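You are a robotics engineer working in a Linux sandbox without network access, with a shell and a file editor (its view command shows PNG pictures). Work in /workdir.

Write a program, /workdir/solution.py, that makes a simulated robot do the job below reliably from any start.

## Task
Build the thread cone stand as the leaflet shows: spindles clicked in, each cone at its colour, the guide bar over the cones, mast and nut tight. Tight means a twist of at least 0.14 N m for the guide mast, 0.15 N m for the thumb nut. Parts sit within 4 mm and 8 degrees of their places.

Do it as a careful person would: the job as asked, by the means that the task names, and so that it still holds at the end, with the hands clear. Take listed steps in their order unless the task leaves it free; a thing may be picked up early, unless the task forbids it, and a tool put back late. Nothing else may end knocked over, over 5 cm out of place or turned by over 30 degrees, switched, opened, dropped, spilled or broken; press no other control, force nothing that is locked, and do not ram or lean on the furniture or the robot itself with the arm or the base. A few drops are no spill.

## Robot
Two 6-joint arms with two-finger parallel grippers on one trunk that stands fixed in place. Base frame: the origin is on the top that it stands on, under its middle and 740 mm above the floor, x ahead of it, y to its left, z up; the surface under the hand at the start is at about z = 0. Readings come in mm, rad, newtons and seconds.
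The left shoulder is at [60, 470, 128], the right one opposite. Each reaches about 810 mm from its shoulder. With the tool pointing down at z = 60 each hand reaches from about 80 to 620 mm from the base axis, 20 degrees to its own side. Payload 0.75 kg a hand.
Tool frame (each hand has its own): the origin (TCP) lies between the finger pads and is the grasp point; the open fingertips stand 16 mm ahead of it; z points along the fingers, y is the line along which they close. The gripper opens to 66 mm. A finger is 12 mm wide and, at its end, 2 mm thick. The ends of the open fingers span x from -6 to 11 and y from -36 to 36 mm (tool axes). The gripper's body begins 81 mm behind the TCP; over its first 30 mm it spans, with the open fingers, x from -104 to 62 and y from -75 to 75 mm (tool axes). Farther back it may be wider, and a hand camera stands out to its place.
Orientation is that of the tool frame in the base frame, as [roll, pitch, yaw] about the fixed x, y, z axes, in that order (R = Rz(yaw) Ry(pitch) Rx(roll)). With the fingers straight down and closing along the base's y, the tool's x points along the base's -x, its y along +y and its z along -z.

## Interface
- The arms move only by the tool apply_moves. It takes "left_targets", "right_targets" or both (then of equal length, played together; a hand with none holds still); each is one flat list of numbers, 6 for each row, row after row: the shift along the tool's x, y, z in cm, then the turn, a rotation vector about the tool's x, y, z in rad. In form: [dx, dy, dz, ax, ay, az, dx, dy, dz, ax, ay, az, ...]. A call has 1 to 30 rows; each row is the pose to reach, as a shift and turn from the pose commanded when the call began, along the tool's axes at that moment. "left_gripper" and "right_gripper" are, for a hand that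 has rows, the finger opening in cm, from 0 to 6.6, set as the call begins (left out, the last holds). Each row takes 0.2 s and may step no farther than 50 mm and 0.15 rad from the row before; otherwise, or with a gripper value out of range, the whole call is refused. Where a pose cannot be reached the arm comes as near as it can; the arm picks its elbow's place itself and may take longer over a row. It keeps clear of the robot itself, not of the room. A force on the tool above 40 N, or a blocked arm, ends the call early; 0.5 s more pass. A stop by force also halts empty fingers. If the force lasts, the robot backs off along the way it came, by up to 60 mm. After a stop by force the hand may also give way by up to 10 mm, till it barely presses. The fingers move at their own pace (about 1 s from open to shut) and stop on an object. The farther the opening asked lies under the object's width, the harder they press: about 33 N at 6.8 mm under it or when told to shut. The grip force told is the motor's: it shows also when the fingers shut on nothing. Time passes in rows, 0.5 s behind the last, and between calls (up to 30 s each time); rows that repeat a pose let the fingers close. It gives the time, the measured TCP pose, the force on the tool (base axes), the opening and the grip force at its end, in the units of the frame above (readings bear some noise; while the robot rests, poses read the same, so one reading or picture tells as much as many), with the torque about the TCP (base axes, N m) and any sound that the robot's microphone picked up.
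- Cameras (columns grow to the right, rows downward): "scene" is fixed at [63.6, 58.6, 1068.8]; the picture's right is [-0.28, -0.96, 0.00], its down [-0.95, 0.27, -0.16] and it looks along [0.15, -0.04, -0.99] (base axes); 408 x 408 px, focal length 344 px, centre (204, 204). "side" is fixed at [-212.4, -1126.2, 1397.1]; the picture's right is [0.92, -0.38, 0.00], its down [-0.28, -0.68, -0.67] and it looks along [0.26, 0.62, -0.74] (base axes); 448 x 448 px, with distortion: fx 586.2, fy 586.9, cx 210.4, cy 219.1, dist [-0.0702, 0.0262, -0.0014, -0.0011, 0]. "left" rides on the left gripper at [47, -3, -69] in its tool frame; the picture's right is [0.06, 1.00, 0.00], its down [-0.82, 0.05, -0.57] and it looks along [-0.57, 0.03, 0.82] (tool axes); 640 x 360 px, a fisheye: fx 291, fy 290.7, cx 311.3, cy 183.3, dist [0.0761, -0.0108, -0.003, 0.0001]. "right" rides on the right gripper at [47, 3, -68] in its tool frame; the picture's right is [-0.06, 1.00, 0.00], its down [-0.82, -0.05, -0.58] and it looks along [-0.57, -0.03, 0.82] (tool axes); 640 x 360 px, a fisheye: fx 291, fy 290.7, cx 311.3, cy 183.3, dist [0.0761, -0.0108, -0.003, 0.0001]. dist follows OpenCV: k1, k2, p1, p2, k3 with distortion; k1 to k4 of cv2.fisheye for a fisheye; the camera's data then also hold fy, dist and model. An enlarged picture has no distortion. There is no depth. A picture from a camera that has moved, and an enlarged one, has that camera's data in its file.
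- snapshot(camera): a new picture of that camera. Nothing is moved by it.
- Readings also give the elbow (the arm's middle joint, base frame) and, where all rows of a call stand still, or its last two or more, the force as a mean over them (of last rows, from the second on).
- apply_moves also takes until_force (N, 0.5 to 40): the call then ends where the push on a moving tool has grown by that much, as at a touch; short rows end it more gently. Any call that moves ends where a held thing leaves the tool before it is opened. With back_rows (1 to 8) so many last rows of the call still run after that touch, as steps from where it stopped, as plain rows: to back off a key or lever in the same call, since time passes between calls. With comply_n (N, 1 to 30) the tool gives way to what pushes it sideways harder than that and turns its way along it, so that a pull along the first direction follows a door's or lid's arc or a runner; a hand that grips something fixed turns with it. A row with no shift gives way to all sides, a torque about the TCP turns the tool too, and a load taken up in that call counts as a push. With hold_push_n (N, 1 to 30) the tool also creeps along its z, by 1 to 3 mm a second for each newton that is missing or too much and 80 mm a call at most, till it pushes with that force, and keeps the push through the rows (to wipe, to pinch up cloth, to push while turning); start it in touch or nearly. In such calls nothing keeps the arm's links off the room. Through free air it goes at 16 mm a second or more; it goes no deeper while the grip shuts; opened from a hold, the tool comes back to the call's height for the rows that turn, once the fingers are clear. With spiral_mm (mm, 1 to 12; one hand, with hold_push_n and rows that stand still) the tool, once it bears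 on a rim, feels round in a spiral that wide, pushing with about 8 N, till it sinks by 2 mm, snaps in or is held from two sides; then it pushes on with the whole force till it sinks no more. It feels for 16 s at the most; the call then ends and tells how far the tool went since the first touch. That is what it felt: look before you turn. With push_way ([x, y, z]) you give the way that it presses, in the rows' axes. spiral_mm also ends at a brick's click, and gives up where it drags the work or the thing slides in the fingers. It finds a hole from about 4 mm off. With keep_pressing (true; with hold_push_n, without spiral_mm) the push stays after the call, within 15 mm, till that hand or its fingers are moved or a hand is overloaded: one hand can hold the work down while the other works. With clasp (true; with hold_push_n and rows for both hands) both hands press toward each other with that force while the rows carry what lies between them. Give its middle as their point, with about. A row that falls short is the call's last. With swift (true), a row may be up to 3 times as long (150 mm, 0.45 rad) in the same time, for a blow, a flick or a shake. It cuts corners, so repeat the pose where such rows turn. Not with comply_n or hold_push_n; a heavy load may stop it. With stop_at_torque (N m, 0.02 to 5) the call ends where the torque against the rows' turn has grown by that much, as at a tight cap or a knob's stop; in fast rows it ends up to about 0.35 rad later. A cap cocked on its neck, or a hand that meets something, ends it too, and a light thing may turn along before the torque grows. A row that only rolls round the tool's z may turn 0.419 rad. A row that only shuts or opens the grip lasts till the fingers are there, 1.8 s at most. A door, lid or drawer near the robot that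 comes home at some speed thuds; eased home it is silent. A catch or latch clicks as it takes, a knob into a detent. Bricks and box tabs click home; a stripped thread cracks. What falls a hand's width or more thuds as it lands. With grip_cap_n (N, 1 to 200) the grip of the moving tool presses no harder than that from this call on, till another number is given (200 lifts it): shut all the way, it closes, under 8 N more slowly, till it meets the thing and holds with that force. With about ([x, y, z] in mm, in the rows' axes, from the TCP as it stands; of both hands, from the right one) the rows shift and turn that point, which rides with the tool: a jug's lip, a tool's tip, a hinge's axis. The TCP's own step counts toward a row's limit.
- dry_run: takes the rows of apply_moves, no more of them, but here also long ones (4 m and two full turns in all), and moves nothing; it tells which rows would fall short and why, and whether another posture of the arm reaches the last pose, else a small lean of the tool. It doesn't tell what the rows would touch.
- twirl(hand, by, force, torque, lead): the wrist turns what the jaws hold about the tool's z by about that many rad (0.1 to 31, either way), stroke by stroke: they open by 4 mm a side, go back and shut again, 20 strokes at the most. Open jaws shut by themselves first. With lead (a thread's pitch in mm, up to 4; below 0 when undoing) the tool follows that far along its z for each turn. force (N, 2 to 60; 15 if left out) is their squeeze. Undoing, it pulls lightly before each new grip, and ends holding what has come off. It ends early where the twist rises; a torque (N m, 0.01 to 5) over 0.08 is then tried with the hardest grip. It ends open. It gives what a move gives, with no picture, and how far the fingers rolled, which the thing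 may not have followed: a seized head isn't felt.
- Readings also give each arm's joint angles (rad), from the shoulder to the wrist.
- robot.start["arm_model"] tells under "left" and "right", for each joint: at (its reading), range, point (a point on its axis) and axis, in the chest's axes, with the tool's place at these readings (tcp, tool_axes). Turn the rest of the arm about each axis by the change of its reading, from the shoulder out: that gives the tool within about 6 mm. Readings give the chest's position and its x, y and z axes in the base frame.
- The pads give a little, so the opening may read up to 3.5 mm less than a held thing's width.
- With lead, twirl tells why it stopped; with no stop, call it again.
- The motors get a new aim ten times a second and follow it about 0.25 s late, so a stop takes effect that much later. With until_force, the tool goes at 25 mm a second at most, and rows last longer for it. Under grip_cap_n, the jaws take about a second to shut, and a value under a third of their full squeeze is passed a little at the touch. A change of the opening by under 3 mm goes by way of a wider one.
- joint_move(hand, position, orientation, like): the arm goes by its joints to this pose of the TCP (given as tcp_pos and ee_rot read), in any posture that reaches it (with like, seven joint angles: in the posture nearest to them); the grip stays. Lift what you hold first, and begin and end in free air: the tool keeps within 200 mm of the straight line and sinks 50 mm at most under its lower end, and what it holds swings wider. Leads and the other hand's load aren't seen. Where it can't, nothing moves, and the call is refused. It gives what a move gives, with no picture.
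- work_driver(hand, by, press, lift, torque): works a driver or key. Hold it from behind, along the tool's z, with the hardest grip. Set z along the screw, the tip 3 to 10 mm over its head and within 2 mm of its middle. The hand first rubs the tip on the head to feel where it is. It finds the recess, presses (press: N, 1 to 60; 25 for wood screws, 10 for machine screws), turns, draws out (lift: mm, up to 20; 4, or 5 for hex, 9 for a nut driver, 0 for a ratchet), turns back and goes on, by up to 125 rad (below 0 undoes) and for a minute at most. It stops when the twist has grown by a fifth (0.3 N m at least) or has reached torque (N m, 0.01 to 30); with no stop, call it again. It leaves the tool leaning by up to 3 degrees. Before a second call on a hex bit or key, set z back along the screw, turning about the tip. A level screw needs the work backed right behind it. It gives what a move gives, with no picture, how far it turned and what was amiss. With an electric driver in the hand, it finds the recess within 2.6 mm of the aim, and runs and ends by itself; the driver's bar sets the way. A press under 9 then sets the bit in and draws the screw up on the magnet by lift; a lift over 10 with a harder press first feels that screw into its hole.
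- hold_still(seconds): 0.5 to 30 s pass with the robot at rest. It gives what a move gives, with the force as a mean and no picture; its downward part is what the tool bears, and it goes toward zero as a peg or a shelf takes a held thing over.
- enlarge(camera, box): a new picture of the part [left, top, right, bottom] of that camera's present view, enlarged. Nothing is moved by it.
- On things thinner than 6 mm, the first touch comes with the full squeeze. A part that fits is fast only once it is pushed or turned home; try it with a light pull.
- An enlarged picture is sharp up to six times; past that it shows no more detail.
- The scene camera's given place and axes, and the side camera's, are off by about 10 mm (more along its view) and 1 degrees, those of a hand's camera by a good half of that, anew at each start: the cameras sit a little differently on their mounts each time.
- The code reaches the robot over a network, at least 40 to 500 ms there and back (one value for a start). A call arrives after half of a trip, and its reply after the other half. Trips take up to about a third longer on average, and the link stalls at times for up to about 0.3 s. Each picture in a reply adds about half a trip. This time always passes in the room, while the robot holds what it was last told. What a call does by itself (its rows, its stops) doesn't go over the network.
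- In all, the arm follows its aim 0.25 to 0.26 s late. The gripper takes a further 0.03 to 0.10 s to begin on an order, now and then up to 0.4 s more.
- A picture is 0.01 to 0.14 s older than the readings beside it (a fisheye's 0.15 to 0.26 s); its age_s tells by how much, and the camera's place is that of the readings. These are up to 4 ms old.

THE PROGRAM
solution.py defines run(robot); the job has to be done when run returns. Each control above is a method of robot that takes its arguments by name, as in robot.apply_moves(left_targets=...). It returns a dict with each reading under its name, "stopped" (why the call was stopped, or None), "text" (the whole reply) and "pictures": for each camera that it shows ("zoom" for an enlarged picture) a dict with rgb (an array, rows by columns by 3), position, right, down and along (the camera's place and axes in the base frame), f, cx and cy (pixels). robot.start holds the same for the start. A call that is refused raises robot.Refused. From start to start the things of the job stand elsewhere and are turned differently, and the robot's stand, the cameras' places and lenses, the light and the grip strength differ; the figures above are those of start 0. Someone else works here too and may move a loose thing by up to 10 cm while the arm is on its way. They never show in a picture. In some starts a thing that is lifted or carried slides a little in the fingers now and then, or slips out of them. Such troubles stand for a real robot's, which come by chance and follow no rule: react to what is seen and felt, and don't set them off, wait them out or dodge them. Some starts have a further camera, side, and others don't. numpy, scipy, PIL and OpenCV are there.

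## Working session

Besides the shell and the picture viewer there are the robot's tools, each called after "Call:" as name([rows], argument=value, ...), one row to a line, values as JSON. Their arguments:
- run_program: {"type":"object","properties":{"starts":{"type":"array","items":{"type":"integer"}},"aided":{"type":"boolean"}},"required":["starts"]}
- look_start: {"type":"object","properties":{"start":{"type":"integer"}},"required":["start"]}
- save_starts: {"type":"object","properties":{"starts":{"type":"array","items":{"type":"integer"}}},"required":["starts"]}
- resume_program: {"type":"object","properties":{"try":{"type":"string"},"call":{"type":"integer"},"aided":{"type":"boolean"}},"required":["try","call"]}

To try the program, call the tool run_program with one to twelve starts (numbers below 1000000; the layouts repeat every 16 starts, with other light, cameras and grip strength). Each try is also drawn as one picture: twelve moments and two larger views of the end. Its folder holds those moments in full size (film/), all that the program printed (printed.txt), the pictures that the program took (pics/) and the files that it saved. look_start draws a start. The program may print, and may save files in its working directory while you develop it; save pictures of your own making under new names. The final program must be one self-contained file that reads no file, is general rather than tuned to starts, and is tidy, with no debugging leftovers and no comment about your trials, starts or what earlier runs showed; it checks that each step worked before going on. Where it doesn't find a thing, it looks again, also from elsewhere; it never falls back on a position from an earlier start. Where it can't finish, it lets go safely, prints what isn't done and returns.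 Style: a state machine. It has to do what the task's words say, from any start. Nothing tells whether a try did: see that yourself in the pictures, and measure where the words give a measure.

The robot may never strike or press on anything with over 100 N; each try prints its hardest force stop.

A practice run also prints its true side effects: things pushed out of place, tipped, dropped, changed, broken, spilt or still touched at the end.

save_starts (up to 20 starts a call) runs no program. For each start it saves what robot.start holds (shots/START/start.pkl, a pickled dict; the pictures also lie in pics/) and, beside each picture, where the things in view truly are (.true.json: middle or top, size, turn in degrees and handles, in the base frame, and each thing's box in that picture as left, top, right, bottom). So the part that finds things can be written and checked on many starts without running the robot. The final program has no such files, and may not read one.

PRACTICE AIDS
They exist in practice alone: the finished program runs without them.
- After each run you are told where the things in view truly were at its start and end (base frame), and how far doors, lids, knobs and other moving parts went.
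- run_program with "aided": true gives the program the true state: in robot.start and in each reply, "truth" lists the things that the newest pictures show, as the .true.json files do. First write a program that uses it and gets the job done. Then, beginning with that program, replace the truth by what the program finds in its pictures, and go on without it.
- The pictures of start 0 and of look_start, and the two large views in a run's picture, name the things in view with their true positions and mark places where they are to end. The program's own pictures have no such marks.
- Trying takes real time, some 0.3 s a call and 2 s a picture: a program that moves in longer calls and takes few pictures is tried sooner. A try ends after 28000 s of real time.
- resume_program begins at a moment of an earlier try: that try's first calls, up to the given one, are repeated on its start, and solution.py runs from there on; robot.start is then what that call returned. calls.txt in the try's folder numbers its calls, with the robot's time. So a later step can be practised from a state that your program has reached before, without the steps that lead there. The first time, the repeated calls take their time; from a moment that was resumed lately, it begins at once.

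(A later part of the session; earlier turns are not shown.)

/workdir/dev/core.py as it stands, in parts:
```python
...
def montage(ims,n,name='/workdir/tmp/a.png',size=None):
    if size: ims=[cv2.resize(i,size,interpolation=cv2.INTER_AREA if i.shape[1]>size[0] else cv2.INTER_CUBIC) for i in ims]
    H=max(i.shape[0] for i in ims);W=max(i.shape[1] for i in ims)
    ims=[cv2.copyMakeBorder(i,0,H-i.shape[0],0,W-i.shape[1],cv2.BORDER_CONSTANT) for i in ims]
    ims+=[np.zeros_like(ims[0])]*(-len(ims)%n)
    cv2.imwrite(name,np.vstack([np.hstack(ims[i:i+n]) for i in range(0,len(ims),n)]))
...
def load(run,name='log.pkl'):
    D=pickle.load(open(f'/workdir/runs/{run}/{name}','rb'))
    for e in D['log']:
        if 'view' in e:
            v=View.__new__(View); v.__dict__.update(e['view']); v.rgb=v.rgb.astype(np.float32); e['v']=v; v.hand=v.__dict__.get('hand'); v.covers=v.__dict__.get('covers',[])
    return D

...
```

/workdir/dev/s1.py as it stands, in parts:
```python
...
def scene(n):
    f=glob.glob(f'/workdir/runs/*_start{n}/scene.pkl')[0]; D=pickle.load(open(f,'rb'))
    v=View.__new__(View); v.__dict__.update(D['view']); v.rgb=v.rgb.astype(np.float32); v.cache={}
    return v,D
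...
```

View /workdir/tmp/b.png

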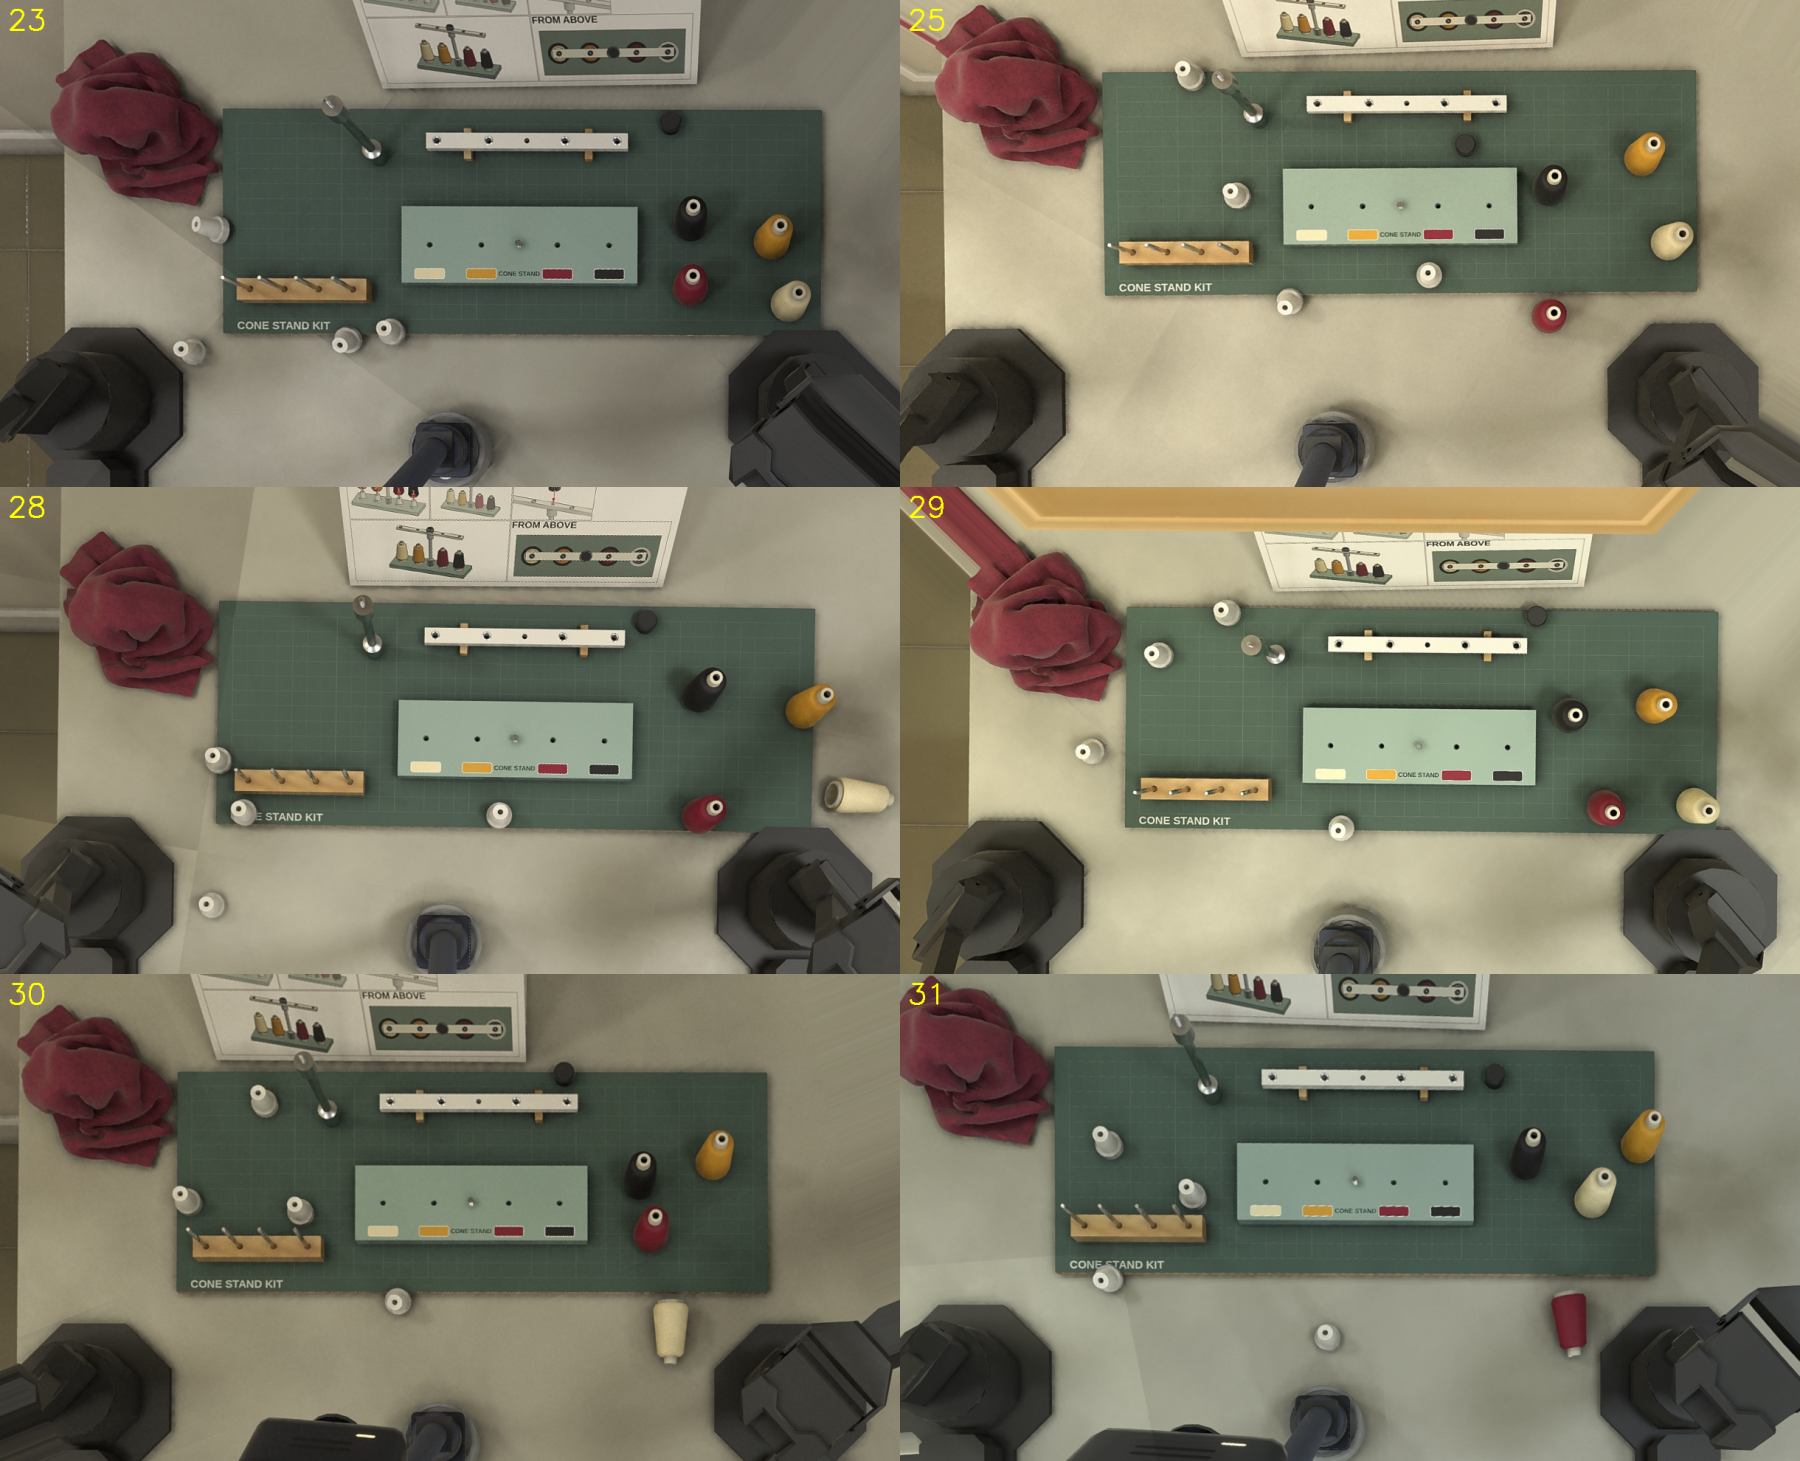

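```bash
cd /workdir; ls runs/024_start29/film runs/024_start29/pics | head -40; cd dev; python - <<'E'
from core import *
import glob
fs=sorted(glob.glob('/workdir/runs/024_start29/film/*'))[-3:]+sorted(glob.glob('/workdir/runs/024_start29/pics/*scene.png'))[:1]+sorted(glob.glob('/workdir/runs/024_start29/pics/000*.png'))
print(fs)
montage([cv2.imread(f) for f in fs if f.endswith('png')][:6],3,size=(560,480))
E
```

```text
runs/024_start29/film:
00_0s.png
01_0s.png
02_6s.png
03_6s.png
04_6s.png
05_10s.png
06_10s.png
07_13s.png
08_13s.png
09_13s.png
10_13s.png
11_13s.png

runs/024_start29/pics:
000_left.json
000_left.png
000_right.json
000_right.png
000_scene.json
000_scene.png
000_side.json
000_side.png
006_scene.json
006_scene.png
007_zoom.json
007_zoom.png
008_zoom.json
008_zoom.png
009_zoom.json
009_zoom.png
010_zoom.json
010_zoom.png
011_zoom.json
011_zoom.png
012_zoom.json
012_zoom.png
013_zoom.json
013_zoom.png
014_zoom.json
['/workdir/runs/024_start29/film/09_13s.png', '/workdir/runs/024_start29/film/10_13s.png', '/workdir/runs/024_start29/film/11_13s.png', '/workdir/runs/024_start29/pics/000_scene.png', '/workdir/runs/024_start29/pics/000_left.png', '/workdir/runs/024_start29/pics/000_right.png', '/workdir/runs/024_start29/pics/000_scene.png', '/workdir/runs/024_start29/pics/000_side.png']
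```

View /workdir/tmp/a.png

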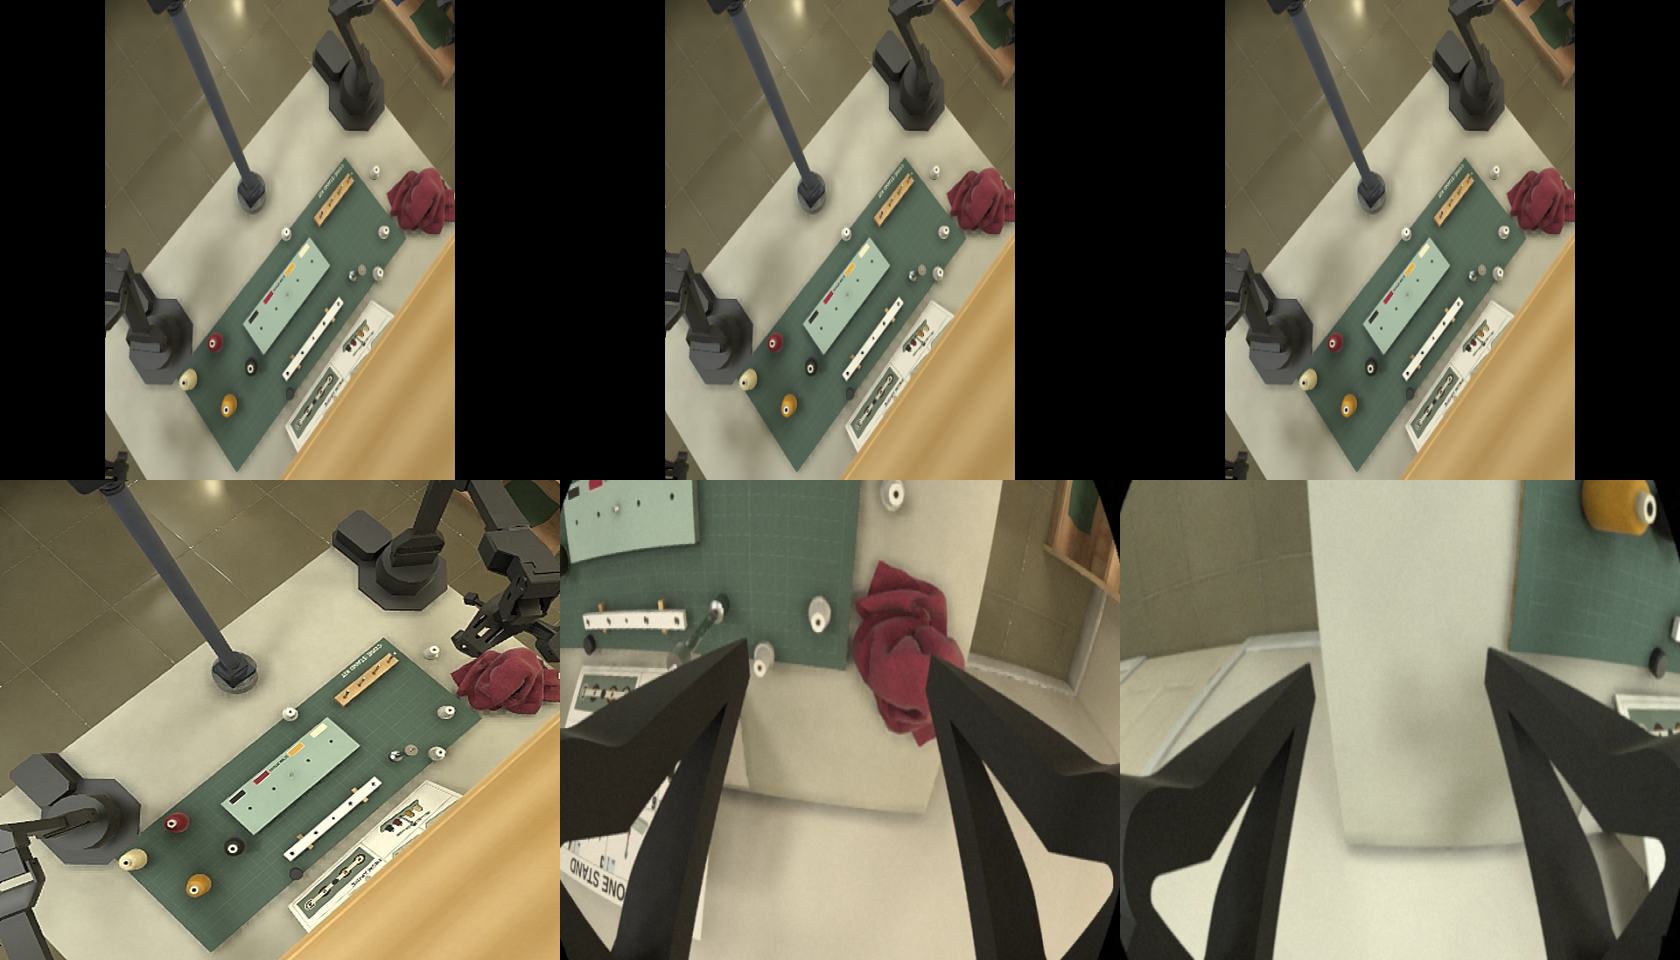

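```bash
cd /workdir; python -c "
import json;j=json.load(open('runs/024_start29/pics/000_scene.json'));print(j['position'],j['along']);j=json.load(open('runs/024_start29/pics/000_side.json'));print(j['position'],j['along'])
import cv2;cv2.imwrite('tmp/a.png',cv2.resize(cv2.imread('runs/024_start29/pics/000_side.png'),None,fx=1.6,fy=1.6))"
```

```text
[293.2, -160.0, 1150.0] [-0.1202, 0.1173, -0.9858]
[-433.9, 500.2, 1154.5] [0.4905, -0.4227, -0.7621]
```

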